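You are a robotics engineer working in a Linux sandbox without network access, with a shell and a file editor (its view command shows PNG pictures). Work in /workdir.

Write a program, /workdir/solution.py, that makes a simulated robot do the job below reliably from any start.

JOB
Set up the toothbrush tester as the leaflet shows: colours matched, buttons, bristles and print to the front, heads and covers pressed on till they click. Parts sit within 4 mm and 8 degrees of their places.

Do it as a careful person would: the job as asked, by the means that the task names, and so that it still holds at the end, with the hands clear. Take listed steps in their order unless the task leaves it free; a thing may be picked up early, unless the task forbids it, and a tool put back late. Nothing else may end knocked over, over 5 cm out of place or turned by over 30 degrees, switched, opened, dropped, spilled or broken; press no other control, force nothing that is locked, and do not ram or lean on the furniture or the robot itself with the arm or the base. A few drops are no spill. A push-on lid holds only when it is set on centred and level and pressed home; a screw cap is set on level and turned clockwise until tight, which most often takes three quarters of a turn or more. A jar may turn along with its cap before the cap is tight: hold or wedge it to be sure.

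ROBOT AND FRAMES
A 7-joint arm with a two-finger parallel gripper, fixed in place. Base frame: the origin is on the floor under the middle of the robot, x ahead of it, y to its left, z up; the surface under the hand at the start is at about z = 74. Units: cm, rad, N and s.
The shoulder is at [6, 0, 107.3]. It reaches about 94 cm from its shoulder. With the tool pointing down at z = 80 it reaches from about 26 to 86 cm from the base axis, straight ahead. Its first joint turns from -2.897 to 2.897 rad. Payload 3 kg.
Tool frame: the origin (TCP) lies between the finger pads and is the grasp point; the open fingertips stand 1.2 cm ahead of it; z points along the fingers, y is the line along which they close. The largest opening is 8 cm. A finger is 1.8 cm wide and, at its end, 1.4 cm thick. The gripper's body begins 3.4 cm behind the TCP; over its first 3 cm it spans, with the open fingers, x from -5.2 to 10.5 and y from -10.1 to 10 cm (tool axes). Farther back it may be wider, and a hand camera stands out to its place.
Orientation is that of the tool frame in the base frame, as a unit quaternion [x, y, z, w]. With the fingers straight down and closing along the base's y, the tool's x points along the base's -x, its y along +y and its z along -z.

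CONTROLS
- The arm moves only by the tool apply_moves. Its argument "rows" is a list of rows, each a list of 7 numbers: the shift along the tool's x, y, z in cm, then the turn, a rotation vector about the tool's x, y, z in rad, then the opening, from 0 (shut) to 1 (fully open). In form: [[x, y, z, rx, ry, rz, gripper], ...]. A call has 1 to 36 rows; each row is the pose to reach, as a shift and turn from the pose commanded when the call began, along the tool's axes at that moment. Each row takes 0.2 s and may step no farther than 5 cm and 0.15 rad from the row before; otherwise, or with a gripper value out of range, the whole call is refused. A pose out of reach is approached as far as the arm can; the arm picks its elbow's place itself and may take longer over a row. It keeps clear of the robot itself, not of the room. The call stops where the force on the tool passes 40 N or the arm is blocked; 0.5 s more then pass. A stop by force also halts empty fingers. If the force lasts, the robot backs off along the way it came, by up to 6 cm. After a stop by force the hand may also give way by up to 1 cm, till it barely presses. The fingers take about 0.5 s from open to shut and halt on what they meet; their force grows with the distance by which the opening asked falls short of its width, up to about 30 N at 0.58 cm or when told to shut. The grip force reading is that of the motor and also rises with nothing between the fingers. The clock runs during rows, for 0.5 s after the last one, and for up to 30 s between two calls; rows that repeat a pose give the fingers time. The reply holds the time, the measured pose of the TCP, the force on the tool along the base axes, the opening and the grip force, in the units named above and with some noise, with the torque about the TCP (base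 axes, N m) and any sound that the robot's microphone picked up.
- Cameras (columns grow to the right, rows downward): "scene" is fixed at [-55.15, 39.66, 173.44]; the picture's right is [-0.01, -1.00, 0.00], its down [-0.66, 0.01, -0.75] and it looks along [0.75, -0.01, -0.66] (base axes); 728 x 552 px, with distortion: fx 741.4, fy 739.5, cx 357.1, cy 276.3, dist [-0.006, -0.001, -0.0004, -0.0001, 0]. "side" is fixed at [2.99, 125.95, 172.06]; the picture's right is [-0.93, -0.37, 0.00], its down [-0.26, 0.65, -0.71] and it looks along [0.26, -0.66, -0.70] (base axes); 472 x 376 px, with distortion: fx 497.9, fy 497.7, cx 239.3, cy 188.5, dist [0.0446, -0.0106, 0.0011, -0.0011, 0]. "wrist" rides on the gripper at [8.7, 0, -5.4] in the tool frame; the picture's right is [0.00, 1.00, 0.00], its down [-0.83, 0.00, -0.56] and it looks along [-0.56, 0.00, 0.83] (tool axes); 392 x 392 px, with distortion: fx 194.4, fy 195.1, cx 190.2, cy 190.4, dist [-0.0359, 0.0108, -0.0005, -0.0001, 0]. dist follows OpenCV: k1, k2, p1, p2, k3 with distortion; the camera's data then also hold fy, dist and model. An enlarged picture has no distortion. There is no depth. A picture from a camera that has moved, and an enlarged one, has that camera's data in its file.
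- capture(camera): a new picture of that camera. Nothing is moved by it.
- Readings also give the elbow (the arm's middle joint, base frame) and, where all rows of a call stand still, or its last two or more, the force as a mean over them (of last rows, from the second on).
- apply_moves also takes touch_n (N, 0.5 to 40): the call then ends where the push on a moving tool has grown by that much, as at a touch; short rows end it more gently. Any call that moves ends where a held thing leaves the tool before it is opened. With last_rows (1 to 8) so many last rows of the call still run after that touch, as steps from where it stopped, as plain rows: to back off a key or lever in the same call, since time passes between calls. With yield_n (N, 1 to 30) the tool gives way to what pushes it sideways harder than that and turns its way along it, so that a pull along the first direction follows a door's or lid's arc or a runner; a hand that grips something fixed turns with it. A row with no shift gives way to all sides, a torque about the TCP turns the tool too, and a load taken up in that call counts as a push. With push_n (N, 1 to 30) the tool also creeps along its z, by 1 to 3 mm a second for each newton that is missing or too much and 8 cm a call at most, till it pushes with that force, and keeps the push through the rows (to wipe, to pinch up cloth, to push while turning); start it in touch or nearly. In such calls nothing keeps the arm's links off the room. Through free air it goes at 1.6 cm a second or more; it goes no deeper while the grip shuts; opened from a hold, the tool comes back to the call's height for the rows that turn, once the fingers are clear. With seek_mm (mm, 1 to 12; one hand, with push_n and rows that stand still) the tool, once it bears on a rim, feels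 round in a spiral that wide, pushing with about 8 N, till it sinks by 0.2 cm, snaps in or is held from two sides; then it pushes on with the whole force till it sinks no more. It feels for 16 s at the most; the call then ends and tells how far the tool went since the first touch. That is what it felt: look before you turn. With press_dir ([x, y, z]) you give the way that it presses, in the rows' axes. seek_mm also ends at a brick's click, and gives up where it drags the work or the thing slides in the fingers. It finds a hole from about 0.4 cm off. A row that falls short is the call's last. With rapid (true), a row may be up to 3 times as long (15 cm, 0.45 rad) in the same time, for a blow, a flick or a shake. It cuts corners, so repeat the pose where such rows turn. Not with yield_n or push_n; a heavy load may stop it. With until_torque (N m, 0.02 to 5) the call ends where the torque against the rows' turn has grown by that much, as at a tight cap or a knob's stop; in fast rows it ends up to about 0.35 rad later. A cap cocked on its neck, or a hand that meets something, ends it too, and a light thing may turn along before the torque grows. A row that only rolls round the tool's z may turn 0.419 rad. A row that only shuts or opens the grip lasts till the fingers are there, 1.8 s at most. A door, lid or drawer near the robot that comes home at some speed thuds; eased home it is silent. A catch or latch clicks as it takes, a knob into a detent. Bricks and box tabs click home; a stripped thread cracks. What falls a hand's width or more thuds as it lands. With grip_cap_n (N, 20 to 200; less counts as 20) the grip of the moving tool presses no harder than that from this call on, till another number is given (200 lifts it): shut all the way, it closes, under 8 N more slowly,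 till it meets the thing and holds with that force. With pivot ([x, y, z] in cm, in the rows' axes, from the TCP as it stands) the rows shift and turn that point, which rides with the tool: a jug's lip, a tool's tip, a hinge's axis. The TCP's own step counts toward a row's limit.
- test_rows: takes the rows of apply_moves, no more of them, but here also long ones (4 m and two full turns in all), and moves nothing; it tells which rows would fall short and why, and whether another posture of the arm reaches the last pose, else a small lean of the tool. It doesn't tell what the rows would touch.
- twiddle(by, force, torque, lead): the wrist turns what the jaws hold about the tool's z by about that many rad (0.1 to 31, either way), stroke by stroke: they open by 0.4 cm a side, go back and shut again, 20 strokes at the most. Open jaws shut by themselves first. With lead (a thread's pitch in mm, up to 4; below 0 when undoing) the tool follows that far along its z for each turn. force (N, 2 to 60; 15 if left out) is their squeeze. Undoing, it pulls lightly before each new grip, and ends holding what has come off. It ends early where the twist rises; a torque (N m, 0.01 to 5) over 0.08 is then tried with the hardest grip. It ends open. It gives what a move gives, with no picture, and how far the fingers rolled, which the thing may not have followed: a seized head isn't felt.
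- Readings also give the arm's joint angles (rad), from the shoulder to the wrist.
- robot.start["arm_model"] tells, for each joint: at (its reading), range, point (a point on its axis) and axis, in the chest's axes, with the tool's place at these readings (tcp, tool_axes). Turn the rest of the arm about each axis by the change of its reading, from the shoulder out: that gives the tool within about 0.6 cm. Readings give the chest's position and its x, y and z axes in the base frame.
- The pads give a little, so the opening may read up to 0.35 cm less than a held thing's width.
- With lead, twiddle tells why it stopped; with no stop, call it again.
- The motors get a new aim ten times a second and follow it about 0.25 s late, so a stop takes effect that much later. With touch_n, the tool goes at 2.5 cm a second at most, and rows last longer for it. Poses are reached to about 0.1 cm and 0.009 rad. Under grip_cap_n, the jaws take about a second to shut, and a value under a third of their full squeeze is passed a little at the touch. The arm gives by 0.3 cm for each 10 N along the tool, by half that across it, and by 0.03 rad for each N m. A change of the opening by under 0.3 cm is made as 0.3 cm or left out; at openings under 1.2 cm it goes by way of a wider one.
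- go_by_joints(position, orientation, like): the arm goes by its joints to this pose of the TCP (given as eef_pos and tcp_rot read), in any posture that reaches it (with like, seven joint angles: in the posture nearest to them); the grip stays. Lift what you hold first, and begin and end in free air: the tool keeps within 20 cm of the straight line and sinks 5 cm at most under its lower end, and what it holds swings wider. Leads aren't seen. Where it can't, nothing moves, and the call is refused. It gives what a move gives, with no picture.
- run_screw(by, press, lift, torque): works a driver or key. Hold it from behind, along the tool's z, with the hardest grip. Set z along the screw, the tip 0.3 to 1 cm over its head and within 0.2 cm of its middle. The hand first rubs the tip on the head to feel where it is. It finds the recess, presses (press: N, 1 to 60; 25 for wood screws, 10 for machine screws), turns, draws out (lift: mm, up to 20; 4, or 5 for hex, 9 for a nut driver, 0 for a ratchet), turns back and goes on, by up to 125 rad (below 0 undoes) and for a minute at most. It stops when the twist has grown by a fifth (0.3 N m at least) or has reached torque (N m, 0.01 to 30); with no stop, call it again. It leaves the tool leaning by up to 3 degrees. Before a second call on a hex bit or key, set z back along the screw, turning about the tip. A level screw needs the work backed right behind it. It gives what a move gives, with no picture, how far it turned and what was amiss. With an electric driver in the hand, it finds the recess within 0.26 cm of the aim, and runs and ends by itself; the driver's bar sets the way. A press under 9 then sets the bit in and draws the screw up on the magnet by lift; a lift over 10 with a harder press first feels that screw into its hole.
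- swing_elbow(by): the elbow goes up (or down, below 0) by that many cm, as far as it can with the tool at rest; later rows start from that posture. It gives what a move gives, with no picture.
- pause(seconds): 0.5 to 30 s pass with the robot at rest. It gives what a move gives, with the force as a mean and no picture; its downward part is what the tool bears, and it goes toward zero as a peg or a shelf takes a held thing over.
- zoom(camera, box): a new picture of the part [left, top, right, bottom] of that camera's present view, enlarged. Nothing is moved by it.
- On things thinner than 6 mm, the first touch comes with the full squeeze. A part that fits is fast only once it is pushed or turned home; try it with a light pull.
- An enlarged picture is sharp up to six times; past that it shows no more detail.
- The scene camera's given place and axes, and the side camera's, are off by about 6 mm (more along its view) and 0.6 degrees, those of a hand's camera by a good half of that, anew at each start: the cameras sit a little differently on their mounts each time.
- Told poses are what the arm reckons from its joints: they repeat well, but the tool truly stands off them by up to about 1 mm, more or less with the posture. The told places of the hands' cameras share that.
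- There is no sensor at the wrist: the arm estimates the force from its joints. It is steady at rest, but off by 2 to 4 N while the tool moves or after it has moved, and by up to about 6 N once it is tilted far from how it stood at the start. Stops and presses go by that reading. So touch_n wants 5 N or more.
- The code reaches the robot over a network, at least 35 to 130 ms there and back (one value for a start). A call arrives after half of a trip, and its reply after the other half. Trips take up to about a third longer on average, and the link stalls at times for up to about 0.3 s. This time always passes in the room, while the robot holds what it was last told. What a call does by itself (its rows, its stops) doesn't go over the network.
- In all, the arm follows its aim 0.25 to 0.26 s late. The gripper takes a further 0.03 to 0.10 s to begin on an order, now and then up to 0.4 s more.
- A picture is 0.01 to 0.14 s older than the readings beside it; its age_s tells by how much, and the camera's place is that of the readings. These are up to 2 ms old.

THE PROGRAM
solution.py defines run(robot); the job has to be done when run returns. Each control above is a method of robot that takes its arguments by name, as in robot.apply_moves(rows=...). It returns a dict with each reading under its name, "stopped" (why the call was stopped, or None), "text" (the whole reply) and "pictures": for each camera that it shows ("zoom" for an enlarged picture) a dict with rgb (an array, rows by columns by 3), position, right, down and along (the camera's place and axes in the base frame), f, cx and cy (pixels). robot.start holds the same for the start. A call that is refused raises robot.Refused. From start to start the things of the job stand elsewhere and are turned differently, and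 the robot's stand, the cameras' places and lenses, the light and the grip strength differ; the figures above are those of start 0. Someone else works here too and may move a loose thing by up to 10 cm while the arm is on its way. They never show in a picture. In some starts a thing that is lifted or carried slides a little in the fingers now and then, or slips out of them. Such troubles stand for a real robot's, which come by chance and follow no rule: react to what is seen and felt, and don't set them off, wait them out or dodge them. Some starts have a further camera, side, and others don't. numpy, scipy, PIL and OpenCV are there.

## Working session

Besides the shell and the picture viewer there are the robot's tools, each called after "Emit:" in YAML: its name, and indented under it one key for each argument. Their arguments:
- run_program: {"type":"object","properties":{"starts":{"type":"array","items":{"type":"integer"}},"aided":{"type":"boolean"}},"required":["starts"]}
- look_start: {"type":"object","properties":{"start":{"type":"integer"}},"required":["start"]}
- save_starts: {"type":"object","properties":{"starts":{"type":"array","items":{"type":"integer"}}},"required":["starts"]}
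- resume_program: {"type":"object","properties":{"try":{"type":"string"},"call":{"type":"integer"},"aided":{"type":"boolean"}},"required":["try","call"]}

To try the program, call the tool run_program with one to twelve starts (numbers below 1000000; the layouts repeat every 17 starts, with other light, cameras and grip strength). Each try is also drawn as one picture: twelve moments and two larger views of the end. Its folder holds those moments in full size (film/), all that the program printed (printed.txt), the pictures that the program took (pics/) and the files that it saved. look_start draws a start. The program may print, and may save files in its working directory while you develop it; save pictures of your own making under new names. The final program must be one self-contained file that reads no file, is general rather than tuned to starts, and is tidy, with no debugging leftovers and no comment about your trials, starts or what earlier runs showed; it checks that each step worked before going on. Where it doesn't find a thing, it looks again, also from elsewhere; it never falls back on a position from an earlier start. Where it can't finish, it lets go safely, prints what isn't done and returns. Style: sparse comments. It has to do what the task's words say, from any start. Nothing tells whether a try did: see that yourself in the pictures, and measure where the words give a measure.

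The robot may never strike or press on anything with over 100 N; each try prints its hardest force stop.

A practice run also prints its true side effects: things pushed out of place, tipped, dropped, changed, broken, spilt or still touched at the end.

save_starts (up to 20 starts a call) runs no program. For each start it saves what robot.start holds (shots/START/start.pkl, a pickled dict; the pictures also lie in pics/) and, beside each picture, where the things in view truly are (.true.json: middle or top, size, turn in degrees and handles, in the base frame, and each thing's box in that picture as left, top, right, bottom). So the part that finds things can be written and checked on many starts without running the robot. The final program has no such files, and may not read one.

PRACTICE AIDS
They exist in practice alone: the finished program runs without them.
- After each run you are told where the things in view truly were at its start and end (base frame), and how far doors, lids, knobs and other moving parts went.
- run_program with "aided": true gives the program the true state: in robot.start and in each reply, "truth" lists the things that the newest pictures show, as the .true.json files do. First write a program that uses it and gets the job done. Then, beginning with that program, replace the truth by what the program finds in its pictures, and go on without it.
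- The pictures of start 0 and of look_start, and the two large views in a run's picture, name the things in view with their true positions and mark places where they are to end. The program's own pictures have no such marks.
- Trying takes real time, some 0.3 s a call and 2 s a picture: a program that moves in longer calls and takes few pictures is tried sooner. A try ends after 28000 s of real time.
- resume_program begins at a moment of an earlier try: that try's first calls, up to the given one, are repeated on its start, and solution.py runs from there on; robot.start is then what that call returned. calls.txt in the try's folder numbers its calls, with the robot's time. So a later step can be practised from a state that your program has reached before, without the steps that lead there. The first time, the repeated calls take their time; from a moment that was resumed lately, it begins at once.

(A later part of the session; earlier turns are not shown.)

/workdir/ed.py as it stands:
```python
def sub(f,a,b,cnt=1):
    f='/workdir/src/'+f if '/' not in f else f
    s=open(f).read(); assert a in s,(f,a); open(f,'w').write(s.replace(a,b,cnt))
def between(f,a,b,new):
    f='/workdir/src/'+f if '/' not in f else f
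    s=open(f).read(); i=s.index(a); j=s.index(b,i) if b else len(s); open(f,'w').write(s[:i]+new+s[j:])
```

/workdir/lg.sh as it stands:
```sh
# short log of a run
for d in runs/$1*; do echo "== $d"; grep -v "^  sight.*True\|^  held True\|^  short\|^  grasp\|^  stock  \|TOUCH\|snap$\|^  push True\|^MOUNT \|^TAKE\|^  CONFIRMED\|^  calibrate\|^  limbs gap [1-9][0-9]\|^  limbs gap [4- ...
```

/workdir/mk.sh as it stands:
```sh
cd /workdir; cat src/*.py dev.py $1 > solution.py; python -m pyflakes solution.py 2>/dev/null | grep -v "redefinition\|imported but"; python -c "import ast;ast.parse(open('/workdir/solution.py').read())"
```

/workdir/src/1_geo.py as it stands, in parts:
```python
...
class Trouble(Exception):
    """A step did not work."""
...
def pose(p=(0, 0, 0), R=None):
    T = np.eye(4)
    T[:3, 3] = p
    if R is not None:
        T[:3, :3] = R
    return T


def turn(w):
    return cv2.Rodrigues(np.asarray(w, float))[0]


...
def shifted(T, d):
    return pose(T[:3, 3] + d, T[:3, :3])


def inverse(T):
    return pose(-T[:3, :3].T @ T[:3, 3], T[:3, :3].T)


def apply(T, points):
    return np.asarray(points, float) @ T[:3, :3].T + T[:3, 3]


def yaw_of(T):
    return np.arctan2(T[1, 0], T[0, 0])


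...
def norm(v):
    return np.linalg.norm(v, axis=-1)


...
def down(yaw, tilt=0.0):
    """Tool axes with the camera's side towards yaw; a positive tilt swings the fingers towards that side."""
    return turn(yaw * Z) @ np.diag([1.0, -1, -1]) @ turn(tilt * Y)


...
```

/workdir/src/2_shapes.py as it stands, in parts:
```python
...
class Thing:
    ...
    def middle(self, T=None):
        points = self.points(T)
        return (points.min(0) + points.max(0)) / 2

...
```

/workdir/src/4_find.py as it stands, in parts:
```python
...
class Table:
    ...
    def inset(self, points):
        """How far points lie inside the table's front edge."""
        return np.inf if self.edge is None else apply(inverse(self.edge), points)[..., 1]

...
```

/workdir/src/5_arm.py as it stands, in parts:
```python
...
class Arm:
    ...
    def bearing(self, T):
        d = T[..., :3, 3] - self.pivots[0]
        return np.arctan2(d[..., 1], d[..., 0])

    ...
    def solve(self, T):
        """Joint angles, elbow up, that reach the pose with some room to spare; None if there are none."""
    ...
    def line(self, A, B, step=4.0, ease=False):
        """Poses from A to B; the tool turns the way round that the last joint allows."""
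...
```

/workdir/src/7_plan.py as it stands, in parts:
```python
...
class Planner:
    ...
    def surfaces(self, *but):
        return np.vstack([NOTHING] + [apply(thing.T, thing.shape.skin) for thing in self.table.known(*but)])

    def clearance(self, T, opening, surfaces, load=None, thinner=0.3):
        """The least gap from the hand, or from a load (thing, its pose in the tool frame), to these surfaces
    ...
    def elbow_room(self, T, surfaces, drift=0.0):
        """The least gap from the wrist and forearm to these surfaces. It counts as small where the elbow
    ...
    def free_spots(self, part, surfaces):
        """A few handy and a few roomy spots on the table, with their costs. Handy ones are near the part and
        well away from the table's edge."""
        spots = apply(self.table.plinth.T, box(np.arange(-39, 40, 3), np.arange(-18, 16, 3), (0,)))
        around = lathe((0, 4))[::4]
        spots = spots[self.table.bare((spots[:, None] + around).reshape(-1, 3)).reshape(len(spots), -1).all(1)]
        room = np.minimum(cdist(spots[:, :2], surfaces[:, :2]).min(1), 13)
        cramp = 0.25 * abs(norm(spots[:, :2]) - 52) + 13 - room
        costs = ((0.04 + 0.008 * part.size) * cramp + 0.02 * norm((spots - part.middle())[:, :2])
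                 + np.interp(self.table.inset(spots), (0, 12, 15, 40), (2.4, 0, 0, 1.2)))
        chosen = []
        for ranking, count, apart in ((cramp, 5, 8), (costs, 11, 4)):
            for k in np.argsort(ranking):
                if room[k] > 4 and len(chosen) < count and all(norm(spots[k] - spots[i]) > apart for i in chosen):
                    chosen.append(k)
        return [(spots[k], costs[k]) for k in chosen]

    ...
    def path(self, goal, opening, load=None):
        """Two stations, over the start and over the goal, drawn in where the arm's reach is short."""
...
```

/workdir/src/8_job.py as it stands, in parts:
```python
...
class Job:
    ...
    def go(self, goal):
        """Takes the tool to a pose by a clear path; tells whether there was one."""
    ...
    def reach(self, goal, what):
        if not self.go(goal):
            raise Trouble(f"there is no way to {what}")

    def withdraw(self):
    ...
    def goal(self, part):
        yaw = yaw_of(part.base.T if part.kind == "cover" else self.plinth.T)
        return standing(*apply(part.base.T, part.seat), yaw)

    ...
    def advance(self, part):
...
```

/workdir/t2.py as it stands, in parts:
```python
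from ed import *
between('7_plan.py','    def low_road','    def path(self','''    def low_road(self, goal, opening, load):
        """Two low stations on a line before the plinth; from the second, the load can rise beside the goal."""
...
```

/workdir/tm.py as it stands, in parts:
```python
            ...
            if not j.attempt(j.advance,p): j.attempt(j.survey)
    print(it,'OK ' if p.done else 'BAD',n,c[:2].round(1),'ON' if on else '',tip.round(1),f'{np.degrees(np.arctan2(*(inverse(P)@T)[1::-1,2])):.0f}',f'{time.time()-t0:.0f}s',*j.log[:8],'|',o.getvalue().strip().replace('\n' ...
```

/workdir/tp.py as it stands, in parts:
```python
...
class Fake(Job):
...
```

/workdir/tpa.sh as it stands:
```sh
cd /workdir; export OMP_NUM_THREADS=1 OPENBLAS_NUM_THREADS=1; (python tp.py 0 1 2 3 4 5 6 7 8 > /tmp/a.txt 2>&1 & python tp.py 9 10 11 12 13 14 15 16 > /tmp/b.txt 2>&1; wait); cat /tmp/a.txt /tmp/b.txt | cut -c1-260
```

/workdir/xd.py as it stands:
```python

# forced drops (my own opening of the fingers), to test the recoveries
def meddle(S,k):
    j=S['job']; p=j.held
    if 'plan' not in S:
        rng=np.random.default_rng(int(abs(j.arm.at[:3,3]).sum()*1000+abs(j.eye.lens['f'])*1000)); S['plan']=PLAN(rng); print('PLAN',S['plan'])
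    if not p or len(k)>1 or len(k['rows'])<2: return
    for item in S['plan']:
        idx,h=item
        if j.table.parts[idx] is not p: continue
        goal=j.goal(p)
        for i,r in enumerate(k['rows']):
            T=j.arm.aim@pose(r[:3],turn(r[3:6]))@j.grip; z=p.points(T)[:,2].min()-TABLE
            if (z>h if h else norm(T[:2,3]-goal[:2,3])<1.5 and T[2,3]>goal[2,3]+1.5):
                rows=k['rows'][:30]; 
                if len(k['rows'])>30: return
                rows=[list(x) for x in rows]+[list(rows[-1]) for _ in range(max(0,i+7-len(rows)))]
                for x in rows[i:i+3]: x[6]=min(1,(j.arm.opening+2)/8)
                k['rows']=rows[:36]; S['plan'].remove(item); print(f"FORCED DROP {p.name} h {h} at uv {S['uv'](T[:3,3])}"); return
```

```bash
cd /workdir; cat > /tmp/d.py <<'EOF'
import sys; sys.path.insert(0,'/workdir')
from tp import *
for n in (1,6,7):
    j=Fake(n); t=j.table
    for p in t.parts[:12]: p.T=j.goal(p); p.done=True
    P=t.plinth.T
    j.arm.at=pose((55*np.cos(j.arm.bearing(P)),55*np.sin(j.arm.bearing(P)),114),down(j.arm.bearing(P)+np.pi)); j.arm.aim=j.arm.at.copy()
    c=t.parts[-1]; j.advance(c)
    S=j.planner.surfaces(c); A=j.arm.at
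    print(n,j.log,'tool uv',apply(inverse(P),A[:3,3]),'z',(inverse(P)@A)[:3,2],'card yaw',np.degrees(yaw_of(inverse(P)@c.T)),j.arm.solve(A))
    for h in range(0,36,5):
        print(h,[ (round(j.planner.clearance(T,.3,S,(c,j.grip)),1),round(j.planner.elbow_room(T,S),1)) for T in [shifted(A,h*Z-pl*turn(j.arm.bearing(A)*Z)@X) for pl in (0,6,14)]])
    side=np.sign(inverse(j.grip)[0,3]); G=j.goal(c)@pose(((10-1.2)*side,0,1.8),turn(.13*side*Y))@pose((-10*side,0,6))@inverse(j.grip)
    print('goal',(inverse(P)@G)[:3,2],j.arm.solve(G))
    for h in (105,110,115):
        a,b=shifted(A,(h-A[2,3])*Z),shifted(G,(h-G[2,3])*Z)
        print(h,[(round(j.planner.clearance(T,.3,S,(c,j.grip)),1),round(j.planner.elbow_room(T,S,4),1)) for T in j.arm.line(a,b,2.)[::3]])
EOF
python /tmp/d.py 2>&1 | sed 's/np.float64//g; s/[()]\+\([-0-9.]*\))/\1/g' | cut -c1-230
```

```text
1 ['scar[9,0.00]', 'DOWN[-24. -12.]', 'RE[9,0.97]'] tool uv [-21.671  -3.307  19.   ] z [-0.213 -0.797 -0.565] card yaw 74.99999999999999 [ 1.121  0.958  0.     1.028  0.529  1.977 -2.547]
0 [1.6, 5.3), -1.6, 8.3), -2.0, 7.9)]
5 [1.6, 5.0), 1.1, 8.5), 1.7, 11.6)]
10 [4.1, 4.5), 5.3, 8.1), 1.3, 11.3)]
15 [8.8, 3.4), 6.2, 7.6), 5.3, 10.8)]
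20 [12.6, -1.0), 9.4, 6.8), 9.4, 10.2)]
25 [14.2, -1.0), 12.8, 5.6), 13.8, 9.3)]
30 [17.1, -1.0), 15.9, 3.9), 17.7, 8.3)]
35 [20.7, -1.0), 19.8, -1.0), 21.3, 7.0)]
goal [-0.891 -0.    -0.454] [ 0.492  0.554  0.     1.735  1.031  1.467 -2.331]
105 [5.8, 5.1), 5.3, 7.3), 1.4, 8.8), -0.1, 9.8), -0.1, 10.5), 0.8, 10.8), 3.8, 10.2)]
110 [9.9, 4.1), 5.2, 6.6), 1.5, 8.2), -0.1, 9.2), -0.1, 10.0), 1.1, 10.4), 3.9, 10.3)]
115 [11.3, 2.0), 6.5, 5.5), 3.8, 7.3), 2.7, 8.5), 2.5, 9.3), 3.4, 9.8), 6.0, 10.0)]
6 ['scar[9,0.00]', 'DOWN[-24. -12.]', 'RE[9,0.97]'] tool uv [-21.671  -3.307  19.   ] z [-0.213 -0.797 -0.565] card yaw 74.99999999999999 [ 1.122  0.956  0.     1.033  0.53   1.974 -2.547]
0 [1.6, 5.4), -1.6, 8.3), -2.0, 7.9)]
5 [1.6, 5.1), 1.1, 8.5), 1.7, 11.6)]
10 [4.1, 4.5), 5.2, 8.2), 1.2, 11.3)]
15 [8.8, 3.5), 6.2, 7.6), 5.3, 10.9)]
20 [12.6, -1.0), 9.4, 6.8), 9.4, 10.2)]
25 [14.2, -1.0), 12.8, 5.7), 13.8, 9.4)]
30 [17.1, -1.0), 15.9, 4.0), 17.7, 8.4)]
35 [20.7, -1.0), 19.8, -1.0), 21.3, 7.0)]
goal [-0.891 -0.    -0.454] [ 0.492  0.552  0.     1.739  1.032  1.465 -2.332]
105 [5.8, 5.2), 5.3, 7.4), 1.4, 8.8), -0.1, 9.8), -0.1, 10.5), 0.8, 10.8), 3.8, 10.2)]
110 [9.9, 4.2), 5.2, 6.6), 1.5, 8.2), -0.1, 9.3), -0.1, 10.0), 1.1, 10.4), 3.9, 10.3)]
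115 [11.3, 2.1), 6.5, 5.6), 3.8, 7.3), 2.7, 8.5), 2.5, 9.3), 3.4, 9.8), 6.0, 10.0)]
7 ['scar[9,0.00]', 'DOWN[-24. -12.]', 'RE[9,0.97]'] tool uv [-21.671  -3.307  19.   ] z [-0.213 -0.797 -0.565] card yaw 74.99999999999999 [ 1.122  0.957  0.     1.031  0.53   1.975 -2.547]
0 [1.6, 5.3), -1.6, 8.3), -2.0, 7.9)]
5 [1.6, 5.1), 1.1, 8.5), 1.7, 11.6)]
10 [4.1, 4.5), 5.2, 8.2), 1.2, 11.3)]
15 [8.8, 3.4), 6.2, 7.6), 5.3, 10.8)]
20 [12.6, -1.0), 9.4, 6.8), 9.4, 10.2)]
25 [14.2, -1.0), 12.8, 5.6), 13.8, 9.4)]
30 [17.1, -1.0), 15.9, 3.9), 17.7, 8.3)]
35 [20.7, -1.0), 19.8, -1.0), 21.3, 7.0)]
goal [-0.891 -0.    -0.454] [ 0.493  0.552  0.     1.738  1.032  1.465 -2.332]
105 [5.8, 5.2), 5.3, 7.4), 1.4, 8.8), -0.1, 9.8), -0.1, 10.5), 0.8, 10.8), 3.8, 10.2)]
110 [9.9, 4.1), 5.2, 6.6), 1.5, 8.2), -0.1, 9.3), -0.1, 10.0), 1.1, 10.4), 3.9, 10.3)]
115 [11.3, 2.1), 6.5, 5.5), 3.8, 7.3), 2.7, 8.5), 2.5, 9.3), 3.4, 9.8), 6.0, 10.0)]
```

```bash
cd /workdir; cat > /tmp/e.py <<'EOF'
import sys,glob; sys.path.insert(0,'/workdir')
from ed import *
sub('8_job.py','''        if not self.go(goal):
            raise Trouble(f"there is no way to {what}")
''','''        if not (self.go(goal) or self.go(shifted(self.arm.aim, 8 * Z)) and self.go(goal)):
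            raise Trouble(f"there is no way to {what}")
''')
EOF
python /tmp/e.py; export OMP_NUM_THREADS=1 OPENBLAS_NUM_THREADS=1; (python tp.py 1 6 7 > /tmp/a.txt 2>&1; timeout 450 python tm.py cover 5 24 >> /tmp/a.txt 2>&1) & timeout 560 python tm.py cover 6 30 > /tmp/b.txt 2>&1; wait; cat /tmp/a.txt /tmp/b.txt | cut -c1-190
```

```text
1 39s scar[9,0.00] DOWN[-24. -12.] RE[9,0.97] | the tester is set up
6 36s tcov gap4.0 scar[9,0.00] DOWN[-24. -12.] RE[9,0.97] | the tester is set up
7 40s scar[9,0.00] DOWN[-24. -12.] RE[9,0.97] | the tester is set up
0 OK  11 [  4.  -11.9]  [3.1 0.  0. ] 178 69s bcov t2.84 DOWN[ 22. -11.] bcov t1.72 DOWN[ 20. -11.] bcov t0.82 DOWN[ 21. -12.] bcov | 
1 BAD 15 [-11.3   0.5] ON [1.6 0.  0. ] 46 74s DRAGteal cover SURVEY DRAGteal cover SURVEY DRAGteal cover SURVEY DRAGteal cover SURVEY | there is no way to the teal cover; there is no way to
2 OK  14 [ 0.1 -8.9]  [3.1 0.  0. ] -113 51s bcov t2.84 DOWN[-40.  -8.] bcov t1.57 DOWN[-40. -10.] bcov t0.82 DOWN[-39.  -9.] bcov | 
3 OK  5 [ -2.4 -15.5]  [1.6 0.  0. ] 15 78s pcov t1.42 DOWN[-20. -11.] pcov t0.82 DOWN[-21. -12.] pcov | 
4 OK  5 [ -3.5 -21. ]  [0. 0. 0.] 0 1s tcov | 
5 OK  2 [  8.1 -20.9]  [0. 0. 0.] 0 2s bcov gap3.8 | 
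6 OK  0 [12.2 -8.6]  [1.6 0.  0. ] 115 31s bcov t1.57 gap3.1 DOWN[ 11. -12.] bcov t0.82 DOWN[ 12. -12.] bcov gap2.5 | 
7 OK  3 [ 11.5 -11.2]  [1.6 0.  0. ] -85 69s bcov t1.72 gap3.7 DOWN[ 11. -12.] bcov t0.82 DOWN[ 18. -12.] bcov | 
8 OK  6 [13.2 -9.8]  [1.6 0.  0. ] -7 68s bcov t1.72 DOWN[  8. -11.] bcov t0.82 gap1.6 DOWN[ 15. -12.] bcov | 
0 OK  7 [-15.3  -9.8]  [1.6 0.  0. ] 87 32s pcov t1.57 DOWN[-24. -13.] pcov t0.82 DOWN[-24. -12.] pcov | 
1 OK  11 [ 9.5 -5.7] ON [0. 0. 0.] 0 6s DRAGblack cover bcov gap3.6 | 
2 OK  9 [4.3 5.6] ON [1.6 0.  0. ] -142 22s bcov t1.57 gap2.6 DOWN[ 34. -13.] bcov t0.82 DOWN[ 33. -12.] bcov | 
3 OK  14 [ 2.9 -8.5]  [1.6 0.  0. ] -98 47s bcov t1.57 gap2.7 DOWN[ 15. -11.] bcov t0.82 gap3.6 DOWN[ 15. -12.] bcov gap3.2 | 
4 OK  0 [ -9.1 -13.1]  [0. 0. 0.] 0 1s tcov | 
5 BAD 5 [ 4.2 -1.4] ON [3.1 0.  0. ] -84 51s SURVEY SURVEY SURVEY SURVEY | the pink cover is hemmed in; the pink cover is hemmed in; the pink cov
6 OK  11 [ -9.  -18.1]  [1.6 0.  0. ] 65 30s pcov t1.27 DOWN[-23. -10.] pcov t0.82 DOWN[-24.  -9.] pcov | 
7 OK  12 [  4.5 -20.3]  [1.6 0.  0. ] -40 14s pcov t0.82 gap1.9 DOWN[ 18. -12.] pcov | 
8 OK  2 [ 1.3 -9.4]  [3.1 0.  0. ] 166 60s bcov t2.84 DOWN[-10. -12.] UNREACH bcov t1.57 DOWN[  8. -12.] UNREACH UNREACH UNREACH | 
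9 OK  6 [-14.  -10.8]  [1.6 0.  0. ] -73 39s tcov t1.57 DOWN[-23. -11.] tcov t0.82 DOWN[-24. -12.] tcov | 
10 OK  2 [  9.5 -10.7]  [0. 0. 0.] 0 3s UNREACH bcov | 
11 OK  7 [11.8 -2.8] ON [1.6 0.  0. ] -111 92s DRAGblack cover bcov t1.57 DOWN[20. -8.] bcov t0.82 gap2.1 DOWN[ 21. -12.] bcov | 
12 OK  1 [-9.3  8.9]  [1.6 0.  0. ] 5 29s tcov t1.57 DOWN[-24. -10.] tcov t0.82 gap3.0 DOWN[-24.  -9.] tcov | 
13 OK  7 [-3.  -9.5]  [1.6 0.  0. ] 2 35s pcov t1.57 gap3.8 DOWN[-24. -13.] pcov t0.82 gap3.3 DOWN[-24. -12.] pcov | 
14 OK  2 [-14.7  -3.8]  [1.6 0.  0. ] -121 94s DRAGpink cover DRAGpink cover DRAGpink cover pcov t1.57 gap4.0 DOWN[-23.   2.] pcov t0.82 DOWN[-24.   3.] pcov | 
```

```bash
cd /workdir; export OMP_NUM_THREADS=1 OPENBLAS_NUM_THREADS=1; sed -i 's/\*j.log\[:8\]/*j.log[:14]/' tm.py; U=1 timeout 500 python tm.py cover 6 11 8 10 2>&1 | cut -c1-900
```

```text
8 OK  2 [ 1.3 -9.4]  [3.1 0.  0. ] 166 59s bcov t2.84 DOWN[-10. -12.] UNREACH:through<go<approach<approach[ -9. -12.  15.]0.3 bcov t1.57 DOWN[  8. -12.] UNREACH:trim<set_down<set_down<deliver[  9. -12.   1.]0.3 UNREACH:let_go<let_go<deliver<advance[  9. -12.   1.]0.3 UNREACH:jaws<let_go<let_go<deliver[  9. -12.   1.]0.3 bcov t0.82 DOWN[  9. -12.] bcov gap1.9 | 
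10 OK  2 [  9.5 -10.7]  [0. 0. 0.] 0 3s UNREACH:through<go<approach<approach[  9. -11.  10.]0.25 bcov | 
```

```bash
cd /workdir; cat > /tmp/e.py <<'EOF'
import sys,glob; sys.path.insert(0,'/workdir')
from ed import *
between('7_plan.py','        cramp = 0.25 * abs(','        chosen = []','''        strain = np.interp(norm(spots[:, :2]), (36, 46, 58, 80), (1.5, 0, 0, 1.2))
        costs = ((0.04 + 0.008 * part.size) * (13 - room) + strain + 0.02 * norm((spots - part.middle())[:, :2])
                 + np.interp(self.table.inset(spots), (0, 12, 15, 40), (2.4, 0, 0, 1.2)))
''')
sub('7_plan.py','((cramp, 5, 8), (costs, 11, 4))','((4 * strain - room, 5, 8), (costs, 10, 4))')
sub('7_plan.py','''        """A few handy and a few roomy spots on the table, with their costs. Handy ones are near the part and
        well away from the table's edge."""''','''        """A few roomy and a few handy spots on the table, with their costs. Handy ones are near the part and
        well away from the table's edge."""''')
EOF
python /tmp/e.py; sh tpa.sh 2>&1 | cut -c1-170
```

```text
0 24s scar[9,0.00] DOWN[ 12. -12.] RE[9,0.97] | the tester is set up
1 40s scar[9,0.00] DOWN[-24. -12.] RE[9,0.97] | the tester is set up
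2 29s wcra gap2.6 scar[9,0.00] DOWN[ 39. -12.] RE[9,0.97] | the tester is set up
3 39s wcra gap2.6 scar[9,0.00] DOWN[ 30. -12.] RE[9,0.97] | the tester is set up
4 17s scar[9,0.97] gap2.6 | the tester is set up
5 45s scar[9,0.00] gap3.9 DOWN[-30. -12.] RE[9,0.97] | the tester is set up
6 38s tcov gap4.0 scar[9,0.00] DOWN[-24. -12.] RE[9,0.97] | the tester is set up
7 41s scar[9,0.00] DOWN[-24. -12.] RE[9,0.97] | the tester is set up
8 63s DOWN[-24. -12.] DOWN[-15. -12.] DOWN[-33. -12.] wcra t0.55 gap2.9 DOWN[  0. -12.] scar[9,0.97] | the tester is set up
9 30s tcov gap3.3 scar[9,0.00] DOWN[ 36. -12.] RE[9,0.97] | the tester is set up
10 20s FEWVIEWS tcov gap3.6 scar[9,0.97] | the tester is set up
11 27s bcov t0.50 gap2.9 scar[9,0.00] DOWN[ 24. -12.] RE[9,0.97] | the tester is set up
12 25s bcovn t0.50 gap2.0 scar[9,0.00] DOWN[ 18. -12.] RE[9,0.97] | the tester is set up
13 32s scar[9,0.00!]s DOWN[-24. -12.] RE[9,0.97] | the tester is set up
14 29s phea gap4.0 scar[9,0.00] DOWN[-36. -12.] RE[9,0.97] | the tester is set up
15 32s wcra gap2.9 tcov gap3.9 DRAGpink cover scar[9,0.00] DOWN[-21. -12.] RE[9,0.97] | the tester is set up
16 60s DOWN[-24. -12.] scar[-9,0.00!] DOWN[-21. -12.] RE[-9,0.97] | the tester is set up
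```

```bash
cd /workdir
cat > xd4.py <<'EOF'
def PLAN(rng): return [(i,[3.5,4.2,int(rng.uniform(8,14))][rng.integers(3)]) for i in (9,10,11)]
EOF
sh mk.sh "xd.py xd4.py"; export OMP_NUM_THREADS=1 OPENBLAS_NUM_THREADS=1; (nohup sh -c "timeout 900 python tm.py cradle 7 30; timeout 600 python tm.py head 7 14" > /tmp/c.txt 2>&1 &) ; (nohup sh -c "timeout 1200 python tm.py handle 7 20" > /tmp/d.txt 2>&1 &); echo started
```

```text
started
```

Emit:
run_program:
  starts: [323,324,325,334,335,331]
  aided: true

```text
start 323: the program ran to its end; ended at 1381 s after 702 calls; force stops 0; side effects: none; picture: runs/034_start323/film.png
truly, at the start (base frame, cm): brush cradle middle [19.9, 72.7, 75.6], turned 100.0 degrees; teal toothbrush handle middle [16.9, 53.7, 82.0], turned -41.0 degrees; brush cradle middle [27.2, 28.5, 75.6], turned -135.0 degrees; pink toothbrush handle middle [21.6, 49.6, 82.0], turned -41.0 degrees; brush cradle middle [14.1, 39.4, 75.6], turned -120.0 degrees; black toothbrush handle middle [12.2, 57.8, 82.0], turned -41.0 degrees; back card middle [68.6, 30.7, 81.4], turned -39.0 degrees; teal brush head middle [58.0, 12.2, 78.7], turned -44.0 degrees; teal head cover middle [49.8, 9.8, 75.0], turned 73.0 degrees; pink brush head middle [50.0, 19.8, 78.7], turned -44.0 degrees; pink head cover middle [62.7, 8.3, 75.0], turned -60.0 degrees; black brush head middle [54.0, 16.0, 78.7], turned -44.0 degrees; black head cover middle [36.6, 16.0, 75.0], turned -72.0 degrees; head holder middle [54.1, 16.1, 75.3], turned -44.0 degrees; tester plinth middle [40.0, 40.0, 75.5], turned -45.0 degrees; poster holder middle [68.6, 30.7, 75.3], turned -39.0 degrees
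truly, at the end (base frame, cm): brush cradle middle [39.1, 39.1, 77.9], turned 135.0 degrees; teal toothbrush handle middle [33.6, 44.6, 85.9], turned -45.0 degrees; brush cradle middle [33.6, 44.6, 77.9], turned -45.0 degrees; pink toothbrush handle middle [39.1, 39.1, 85.9], turned -45.0 degrees; brush cradle middle [44.6, 33.6, 77.9], turned 135.0 degrees; black toothbrush handle middle [44.6, 33.5, 85.9], turned -45.0 degrees; back card middle [43.1, 43.0, 82.2], turned -45.0 degrees; teal brush head middle [33.5, 44.5, 95.0], turned -45.0 degrees; teal head cover middle [33.4, 44.4, 97.6], turned 45.0 degrees; pink brush head middle [39.0, 39.1, 95.0], turned -45.0 degrees; pink head cover middle [38.9, 38.9, 97.6], turned 134.0 degrees; black brush head middle [44.5, 33.5, 95.0], turned -45.0 degrees; black head cover middle [44.4, 33.3, 97.6], turned 134.0 degrees; tester plinth middle [40.0, 40.0, 75.5], turned -45.0 degrees; leaflet middle [67.7, 61.5, 87.3], turned -38.0 degrees; poster holder middle [68.6, 30.7, 75.3], turned -39.0 degrees

start 324: the program ran to its end; ended at 1678 s after 822 calls; force stops 0; side effects: none; picture: runs/034_start324/film.png
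truly, at the start (base frame, cm): brush cradle middle [26.0, 39.2, 75.6], turned 178.0 degrees; teal toothbrush handle middle [25.7, 72.6, 82.0], turned -65.0 degrees; brush cradle middle [32.7, 31.5, 75.6], turned -11.0 degrees; pink toothbrush handle middle [28.3, 67.0, 82.0], turned -65.0 degrees; brush cradle middle [5.8, 75.8, 75.6], turned 61.0 degrees; black toothbrush handle middle [23.0, 78.2, 82.0], turned -65.0 degrees; back card middle [64.8, 40.4, 81.4], turned -42.0 degrees; teal brush head middle [55.1, 22.1, 78.7], turned -56.0 degrees; teal head cover middle [47.9, 19.5, 75.0], turned -46.0 degrees; pink brush head middle [49.0, 31.2, 78.7], turned -56.0 degrees; pink head cover middle [45.7, 14.5, 75.0], turned -27.0 degrees; black brush head middle [52.0, 26.6, 78.7], turned -56.0 degrees; black head cover middle [41.2, 22.1, 75.0], turned -47.0 degrees; tester plinth middle [39.9, 47.0, 75.5], turned -45.0 degrees; head holder middle [52.1, 26.7, 75.3], turned -56.0 degrees; handle holder middle [25.7, 72.6, 75.7], turned -65.0 degrees
truly, at the end (base frame, cm): brush cradle middle [33.6, 51.7, 77.9], turned 135.0 degrees; teal toothbrush handle middle [33.6, 51.8, 85.9], turned -45.0 degrees; brush cradle middle [39.1, 46.2, 77.9], turned -45.0 degrees; pink toothbrush handle middle [39.1, 46.2, 85.9], turned -46.0 degrees; brush cradle middle [44.6, 40.6, 77.9], turned 135.0 degrees; black toothbrush handle middle [44.5, 40.7, 85.9], turned -46.0 degrees; back card middle [43.4, 50.4, 82.2], turned -45.0 degrees; teal brush head middle [33.5, 51.7, 95.0], turned -45.0 degrees; teal head cover middle [33.4, 51.6, 97.6], turned 135.0 degrees; pink brush head middle [39.0, 46.2, 95.0], turned -45.0 degrees; pink head cover middle [38.8, 46.0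, 97.6], turned -135.0 degrees; black brush head middle [44.5, 40.6, 95.0], turned -45.0 degrees; black head cover middle [44.3, 40.4, 97.6], turned 135.0 degrees; tester plinth middle [39.9, 47.0, 75.5], turned -45.0 degrees; leaflet middle [61.9, 71.2, 87.3], turned -55.0 degrees; poster holder middle [64.8, 40.4, 75.3], turned -42.0 degrees

start 325: the program ran to its end; ended at 3422 s after 1736 calls; force stops 2, the hardest at 40 N; side effects: tb black head on the floor; tb pink head is still touched; picture: runs/034_start325/film.png
truly, at the start (base frame, cm): brush cradle middle [30.2, 21.1, 75.6], turned -73.0 degrees; teal toothbrush handle middle [16.2, 48.9, 82.0], turned -43.0 degrees; brush cradle middle [15.3, 39.0, 75.6], turned -44.0 degrees; pink toothbrush handle middle [20.7, 44.7, 82.0], turned -43.0 degrees; brush cradle middle [30.8, 60.2, 75.6], turned 50.0 degrees; black toothbrush handle middle [11.6, 53.1, 82.0], turned -43.0 degrees; back card middle [71.0, 19.3, 81.4], turned -37.0 degrees; teal brush head middle [56.5, 4.5, 78.7], turned -48.0 degrees; teal head cover middle [45.7, 2.5, 75.0], turned -43.0 degrees; pink brush head middle [49.1, 12.7, 78.7], turned -48.0 degrees; pink head cover middle [56.7, 13.6, 75.0], turned -10.0 degrees; black brush head middle [52.8, 8.6, 78.7], turned -48.0 degrees; black head cover middle [38.4, 6.6, 75.0], turned -34.0 degrees; tester plinth middle [40.0, 32.9, 75.5], turned -45.0 degrees; head holder middle [52.9, 8.7, 75.3], turned -48.0 degrees; poster holder middle [71.0, 19.3, 75.3], turned -37.0 degrees
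truly, at the end (base frame, cm): brush cradle middle [44.6, 26.5, 77.9], turned -45.0 degrees; teal toothbrush handle middle [60.7, -8.2, 75.3], turned 160.0 degrees; brush cradle middle [33.6, 37.5, 77.9], turned -45.0 degrees; pink toothbrush handle middle [42.2, 28.6, 85.6], turned -45.0 degrees; brush cradle middle [39.5, 31.6, 78.5], turned 135.0 degrees; black toothbrush handle middle [45.5, 25.9, 86.0], turned -45.0 degrees; back card middle [43.2, 36.2, 82.2], turned -45.0 degrees; teal brush head middle [57.6, -16.7, 75.4], turned 160.0 degrees; teal head cover middle [44.7, 3.3, 75.0], turned -57.0 degrees; pink brush head middle [11.3, 6.3, 14.6], turned -174.0 degrees; pink head cover middle [56.7, 13.6, 75.0], turned -10.0 degrees; black brush head middle [37.6, -26.9, 0.7], turned -128.0 degrees; black head cover middle [38.4, 6.6, 75.0], turned -34.0 degrees; tester plinth middle [40.0, 32.9, 75.5], turned -45.0 degrees; leaflet middle [54.5, 63.6, 87.3], turned -36.0 degrees

start 334: the program ran to its end; ended at 1561 s after 808 calls; force stops 0; side effects: none; picture: runs/034_start334/film.png
truly, at the start (base frame, cm): brush cradle middle [4.9, 63.4, 75.6], turned -144.0 degrees; teal toothbrush handle middle [28.7, 66.2, 82.0], turned -15.0 degrees; brush cradle middle [35.8, 25.1, 75.6], turned 39.0 degrees; pink toothbrush handle middle [34.7, 64.6, 82.0], turned -15.0 degrees; brush cradle middle [16.1, 58.6, 75.6], turned 137.0 degrees; black toothbrush handle middle [22.7, 67.7, 82.0], turned -15.0 degrees; back card middle [70.7, 28.4, 81.4], turned -41.0 degrees; teal brush head middle [64.4, 14.6, 78.7], turned -53.0 degrees; teal head cover middle [51.3, 12.9, 75.0], turned -109.0 degrees; pink brush head middle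 [57.7, 23.4, 78.7], turned -53.0 degrees; pink head cover middle [54.9, 6.9, 75.0], turned -59.0 degrees; black brush head middle [61.1, 19.0, 78.7], turned -53.0 degrees; black head cover middle [50.8, 26.8, 75.0], turned -77.0 degrees; tester plinth middle [39.9, 40.0, 75.5], turned -45.0 degrees; handle holder middle [28.7, 66.2, 75.7], turned -15.0 degrees
truly, at the end (base frame, cm): brush cradle middle [44.6, 33.6, 77.9], turned 135.0 degrees; teal toothbrush handle middle [33.6, 44.7, 85.9], turned -45.0 degrees; brush cradle middle [33.6, 44.7, 77.9], turned 135.0 degrees; pink toothbrush handle middle [39.2, 39.1, 85.9], turned -45.0 degrees; brush cradle middle [39.1, 39.1, 77.9], turned -45.0 degrees; black toothbrush handle middle [44.6, 33.6, 85.9], turned -44.0 degrees; back card middle [43.0, 43.0, 82.2], turned -45.0 degrees; teal brush head middle [33.5, 44.6, 95.0], turned -45.0 degrees; teal head cover middle [33.4, 44.5, 97.6], turned -135.0 degrees; pink brush head middle [39.1, 39.0, 95.0], turned -45.0 degrees; pink head cover middle [38.9, 38.9, 97.6], turned 136.0 degrees; black brush head middle [44.5, 33.5, 95.0], turned -45.0 degrees; black head cover middle [58.6, 31.1, 74.9], turned -24.0 degrees; tester plinth middle [39.9, 40.0, 75.5], turned -45.0 degrees

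start 335: the program ran to its end; ended at 1468 s after 789 calls; force stops 0; side effects: none; picture: runs/034_start335/film.png
truly, at the start (base frame, cm): brush cradle middle [8.6, 60.2, 75.6], turned -11.0 degrees; teal toothbrush handle middle [24.8, 52.4, 82.0], turned -34.0 degrees; brush cradle middle [22.6, 41.5, 75.6], turned -147.0 degrees; pink toothbrush handle middle [30.0, 48.9, 82.0], turned -34.0 degrees; brush cradle middle [33.7, 22.7, 75.6], turned 13.0 degrees; black toothbrush handle middle [19.7, 55.8, 82.0], turned -34.0 degrees; back card middle [72.0, 18.5, 81.4], turned -33.0 degrees; teal brush head middle [64.4, 7.9, 78.7], turned -56.0 degrees; teal head cover middle [53.4, 5.5, 75.0], turned -33.0 degrees; pink brush head middle [58.3, 17.0, 78.7], turned -56.0 degrees; pink head cover middle [45.2, 10.1, 75.0], turned -9.0 degrees; black brush head middle [61.4, 12.5, 78.7], turned -56.0 degrees; black head cover middle [52.4, 22.3, 75.0], turned -22.0 degrees; head holder middle [61.4, 12.5, 75.3], turned -56.0 degrees; tester plinth middle [43.5, 36.4, 75.5], turned -45.0 degrees; poster holder middle [72.0, 18.5, 75.3], turned -33.0 degrees
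truly, at the end (base frame, cm): brush cradle middle [48.2, 30.1, 77.9], turned -45.0 degrees; teal toothbrush handle middle [37.1, 41.1, 85.9], turned -45.0 degrees; brush cradle middle [37.1, 41.1, 77.9], turned -45.0 degrees; pink toothbrush handle middle [42.6, 35.6, 85.9], turned -45.0 degrees; brush cradle middle [42.6, 35.6, 77.9], turned -45.0 degrees; black toothbrush handle middle [48.2, 30.1, 85.9], turned -45.0 degrees; back card middle [46.9, 39.9, 82.2], turned -45.0 degrees; teal brush head middle [37.1, 41.0, 95.0], turned -45.0 degrees; teal head cover middle [36.9, 40.8, 97.6], turned -45.0 degrees; pink brush head middle [42.6, 35.5, 95.0], turned -44.0 degrees; pink head cover middle [42.4, 35.4, 97.6], turned 136.0 degrees; black brush head middle [48.1, 30.0, 95.0], turned -45.0 degrees; black head cover middle [58.7, 26.0, 75.0], turned -78.0 degrees; tester plinth middle [43.5, 36.4, 75.5], turned -45.0 degrees; handle holder middle [24.8, 52.4, 75.7], turned -34.0 degrees; leaflet middle [57.6, 63.2, 87.3], turned -63.0 degrees

start 331: the program ran to its end; ended at 2064 s after 987 calls; force stops 0; side effects: none; picture: runs/034_start331/film.png
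truly, at the start (base frame, cm): brush cradle middle [28.8, 40.4, 75.6], turned -111.0 degrees; teal toothbrush handle middle [22.8, 66.7, 82.0], turned -24.0 degrees; brush cradle middle [7.1, 66.7, 75.6], turned 52.0 degrees; pink toothbrush handle middle [28.5, 64.2, 82.0], turned -24.0 degrees; brush cradle middle [33.2, 84.0, 75.6], turned -123.0 degrees; black toothbrush handle middle [17.1, 69.2, 82.0], turned -24.0 degrees; back card middle [67.2, 30.0, 81.4], turned -63.0 degrees; teal brush head middle [57.4, 22.9, 78.7], turned -37.0 degrees; teal head cover middle [40.5, 19.5, 75.0], turned -27.0 degrees; pink brush head middle [48.7, 29.5, 78.7], turned -37.0 degrees; pink head cover middle [46.5, 12.7, 75.0], turned -163.0 degrees; black brush head middle [53.1, 26.2, 78.7], turned -37.0 degrees; black head cover middle [43.9, 24.7, 75.0], turned -67.0 degrees; tester plinth middle [39.9, 47.0, 75.5], turned -45.0 degrees; head holder middle [53.1, 26.3, 75.3], turned -37.0 degrees; poster holder middle [67.2, 30.0, 75.3], turned -63.0 degrees
truly, at the end (base frame, cm): brush cradle middle [33.6, 51.7, 77.9], turned -45.0 degrees; teal toothbrush handle middle [33.6, 51.7, 85.9], turned -45.0 degrees; brush cradle middle [44.6, 40.7, 77.9], turned -45.0 degrees; pink toothbrush handle middle [39.1, 46.1, 85.9], turned -45.0 degrees; brush cradle middle [39.1, 46.2, 77.9], turned -45.0 degrees; black toothbrush handle middle [44.6, 40.8, 85.9], turned -45.0 degrees; back card middle [43.4, 50.5, 82.2], turned -45.0 degrees; teal brush head middle [33.5, 51.6, 95.0], turned -45.0 degrees; teal head cover middle [33.4, 51.5, 97.6], turned -45.0 degrees; pink brush head middle [39.1, 46.1, 95.0], turned -45.0 degrees; pink head cover middle [38.9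, 45.9, 97.6], turned -45.0 degrees; black brush head middle [44.5, 40.7, 95.0], turned -45.0 degrees; black head cover middle [44.4, 40.6, 97.6], turned -45.0 degrees; tester plinth middle [39.9, 47.0, 75.5], turned -45.0 degrees; leaflet middle [60.5, 70.5, 87.3], turned -41.0 degrees; handle holder middle [22.8, 66.7, 75.7], turned -24.0 degrees
```

```bash
cd /workdir; sh lg.sh 034_start325 190 60; cat /tmp/c.txt /tmp/d.txt | grep -v " OK " | cut -c1-200; grep -c " OK " /tmp/c.txt /tmp/d.txt
```

```text
== runs/034_start325
PLAN [(9, 11), (10, 11), (11, 3.5)]
  stock cradle err [-0.76 -0.14  0.  ] yaw -86.0 tilt 0.0/0 share 1.00 v5
   [54] {} uv [-21.9   9.7  10.8] F [0.7, 2.8, -0.6] op 0.0 in row 9: the held thing left the tool 
the cradle slipped out
SURVEY call 54
  examined err [-0.04 -0.08  0.1 ] yaw -0.6 tilt 1.8/0 up [-0.03 -0.01  1.  ] uv [-21.7 -13.1   1.7] share 1.00 v22
   [228] {} uv [ -6.1 -12.2   9.5] F [1.5, -0.7, 0.0] op 0.0 in row 16: the held thing left the tool 
the teal head slipped out
SURVEY call 228
  stock teal head err [-0.57 -0.22  0.1 ] yaw -87.0 tilt 90.0/91 share 1.00 v75
  examined err [-0.12 -0.07  0.07] yaw -94.3 tilt 87.2/91 up [-0.68  0.73  0.05] uv [ -6.5 -19.5   0.8] share 0.65 v78
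   [288] {} uv [-8.2 -0.1 21.6] F [2.9, 1.9, -1.7] op 0.0 in row 4: the held thing left the tool 
  push False F [ 2.5  4.  -0.4] short -2.36 
   !! teal toothbrush handle [33.5, 37.6, 85.9] -45.0 -> [32.5, 38.7, 89.2] -42.0 tilt 8 uv [-9.4 -1.1 15.2]
   !! teal brush head [33.4, 37.6, 95.0] -122.0 -> [33.2, 37.8, 98.2] -119.0 tilt 8 uv [-8.2 -1.3 24.2]
  sight teal head False err [ 0.12 -0.28 -3.19] yaw 74.0 tilt 0.0/7 share 0.24 v84
   !! teal toothbrush handle [32.6, 38.6, 89.2] -42.0 -> [24.6, 23.5, 75.3] -131.0 tilt 90 uv [ -4.2 -17.5   1.3]
   !! teal brush head [33.2, 37.8, 98.2] -119.0 -> [31.5, 17.5, 75.2] 49.0 tilt 90 uv [  4.9 -16.8   1.2]
   [300] {} uv [-7.4 -1.9 33.9] F [1.2, 2.4, -0.5] op 1.71  thud, thud
the teal head is not in its place
SURVEY call 308
  stock teal head err [-5.86  5.26  0.34] yaw -19.0 tilt 74.5/90; pink cover err [-0.43  0.52  0.05] yaw -40.5 tilt 0.0/0 share 1.00 v92
the teal head is not where it seemed to be
SURVEY call 340
  stock teal head err [-8.76  7.76  0.51] yaw 161.0 tilt 106.0/90; pink cover err [-0.43  0.52  0.05] yaw -40.5 tilt 0.0/0 share 1.00 v100
the teal head is not where it seemed to be
SURVEY call 371
  stock teal head err [-7.36  6.76  0.51] yaw 161.0 tilt 106.0/90 share 1.00 v108
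the teal head is not where it seemed to be
SURVEY call 401
  stock teal head err [-4.05  4.    2.25] yaw -34.0 tilt 0.0/90 share 1.00 v116
the teal head is not where it seemed to be
SURVEY call 432
  stock teal head err [-9.79  9.2   0.34] yaw -169.0 tilt 74.5/90; pink cover err [-0.55  0.63  0.05] yaw -40.5 tilt 0.0/0 share 1.00 v124
the teal head is not where it seemed to be
SURVEY call 462
  stock teal head err [-2.1   2.2   2.25] yaw -34.0 tilt 0.0/90 share 1.00 v132
  examined err [-0.04  0.05  0.09] yaw -0.3 tilt 90.2/90 up [ 0.46  0.89 -0.  ] uv [  4.7 -16.8   1.2] share 0.91 v135
   !! teal toothbrush handle [24.7, 23.5, 75.3] -131.0 -> [24.6, 23.3, 80.3] -159.0 tilt 84 uv [ -4.1 -17.6   6.3]
   !! teal toothbrush handle [24.6, 23.3, 80.3] -159.0 -> [26.2, 11.7, 76.5] -115.0 tilt 57 uv [  5.3 -24.7   2.5]
   !! teal toothbrush handle [26.2, 11.7, 76.5] -115.0 -> [30.7, 14.8, 77.4] -111.0 tilt 65 uv [  6.3 -19.3   3.4]
   !! teal toothbrush handle [30.7, 14.8, 77.4] -111.0 -> [21.2, 24.3, 77.4] -114.0 tilt 65 uv [ -7.2 -19.3   3.4]
   !! teal toothbrush handle [21.3, 24.3, 77.4] -114.0 -> [21.2, 24.8, 94.9] -123.0 tilt 59 uv [ -7.5 -19.   20.9]
   !! teal toothbrush handle [21.2, 24.8, 94.9] -123.0 -> [34.7, 35.3, 90.2] 30.0 tilt 13 uv [-5.4 -2.  16.2]
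   !! teal toothbrush handle [34.7, 35.3, 90.2] 30.0 -> [33.3, 37.4, 89.9] 37.0 tilt 1 uv [-7.9 -1.5 15.9]
   !! teal toothbrush handle [33.3, 37.4, 89.9] 37.0 -> [33.3, 37.4, 88.9] 38.0 tilt 1 uv [-7.9 -1.5 14.9]
  sight teal handle False err [ 0.08  0.17 -2.95] yaw -83.1 tilt 0.1/1 share 0.37 v140
  sight teal handle False err [ 0.14  0.13 -2.99] yaw -83.0 tilt 0.0/1 share 0.43 v141
   !! teal toothbrush handle [33.3, 37.4, 88.9] 38.0 -> [33.4, 25.8, 96.4] -84.0 tilt 54 uv [ 0.4 -9.6 22.4]
   !! pink toothbrush handle [39.1, 32.0, 85.9] -45.0 -> [42.3, 28.5, 85.6] -45.0 tilt 31 uv [ 4.8 -1.4 11.6]
   !! black toothbrush handle [44.6, 26.5, 85.9] -45.0 -> [45.5, 25.8, 86.0] -45.0 tilt 9 uv [ 8.9 -1.1 12. ]
   !! teal toothbrush handle [33.4, 25.8, 96.4] -84.0 -> [21.9, 35.7, 96.4] -165.0 tilt 53 uv [-14.7 -10.8  22.4]
   !! teal toothbrush handle [22.0, 35.7, 96.4] -165.0 -> [29.1, 32.5, 100.1] -115.0 tilt 76 uv [-7.4 -7.9 26.1]
the teal handle is not in its place
SURVEY call 521
   !! teal toothbrush handle [29.1, 32.5, 100.1] -115.0 -> [29.1, 32.5, 103.1] -116.0 tilt 76 uv [-7.4 -7.9 29.1]
   !! teal toothbrush handle [29.1, 32.5, 103.1] -116.0 -> [27.7, 37.0, 118.2] -119.0 tilt 58 uv [-11.6  -5.7  44.2]
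   !! teal toothbrush handle [27.7, 37.0, 118.2] -119.0 -> [5.5, 49.2, 120.0] -124.0 tilt 69 uv [-35.9 -12.8  46. ]
   !! teal toothbrush handle [5.6, 49.2, 120.0] -124.0 -> [5.6, 49.2, 105.7] -125.0 tilt 69 uv [-35.8 -12.7  31.7]
   !! teal toothbrush handle [5.6, 49.2, 105.7] -125.0 -> [21.4, 33.9, 105.7] -125.0 tilt 69 uv [-13.8 -12.4  31.7]
3 BAD 1 [-5.1  3.8] ON [1.6 0.  0. ] -39 19s SURVEY SURVEY SURVEY SURVEY | the pink head is hemmed in; the pink head is hemmed in; the pink head 
8 BAD 7 [-4.5  0.7] ON [1.6 0.  0. ] 120 30s SURVEY SURVEY SURVEY SURVEY | the pink head is hemmed in; the pink head is hemmed in; the pink head 
/tmp/c.txt:31
/tmp/d.txt:20
```

```bash
cd /workdir; for s in 334 335; do sh lg.sh 034_start$s 150 100 | awk '/FORCED DROP black/{f=1} f' | head -16; done
```

```text
FORCED DROP black cover h 4.2 at uv [17.  -9.6 19.3]
   [485] {} uv [ 17.  -10.5   6.9] F [1.3, 1.1, 0.1] op 0.0  thud
the black cover slipped out
SURVEY call 485
  examined err [-0.04  0.16 -0.01] yaw -0.2 tilt 91.6/90 up [ 0.03  1.   -0.03] uv [19.5  7.1  0.9] share 0.83 v136
FREE black cover call 512 t 877.3
the black cover is hemmed in
SURVEY call 512
  examined err [-0.05  0.13  0.05] yaw 0.3 tilt 91.1/90 up [ 0.03  1.   -0.02] uv [19.5  7.1  1. ] share 0.89 v144
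FREE black cover call 541 t 943.5
the black cover is hemmed in
SURVEY call 541
  examined err [-0.05  0.14  0.01] yaw 0.1 tilt 90.8/90 up [ 0.04  1.   -0.01] uv [19.5  7.1  1. ] share 0.87 v152
FREE black cover call 569 t 1008.7
the black cover is hemmed in
SURVEY call 569
FORCED DROP black cover h 12 at uv [16.5 -9.1 21.4]
   [449] {} uv [ 16.3 -10.5  23.1] F [0.9, -0.2, -1.1] op 0.0  thud
the black cover slipped out
SURVEY call 451
FREE black cover call 481 t 826.9
the black cover is hemmed in
SURVEY call 481
FREE black cover call 510 t 885.7
the black cover is hemmed in
SURVEY call 510
  examined err [-0.02 -0.02  0.09] yaw 0.2 tilt 1.0/0 up [-0.01  0.01  1.  ] uv [18.2  3.3  1.2] share 0.86 v143
FREE black cover call 540 t 945.9
the black cover is hemmed in
SURVEY call 540
FREE black cover call 569 t 1006.9
the black cover is hemmed in
```

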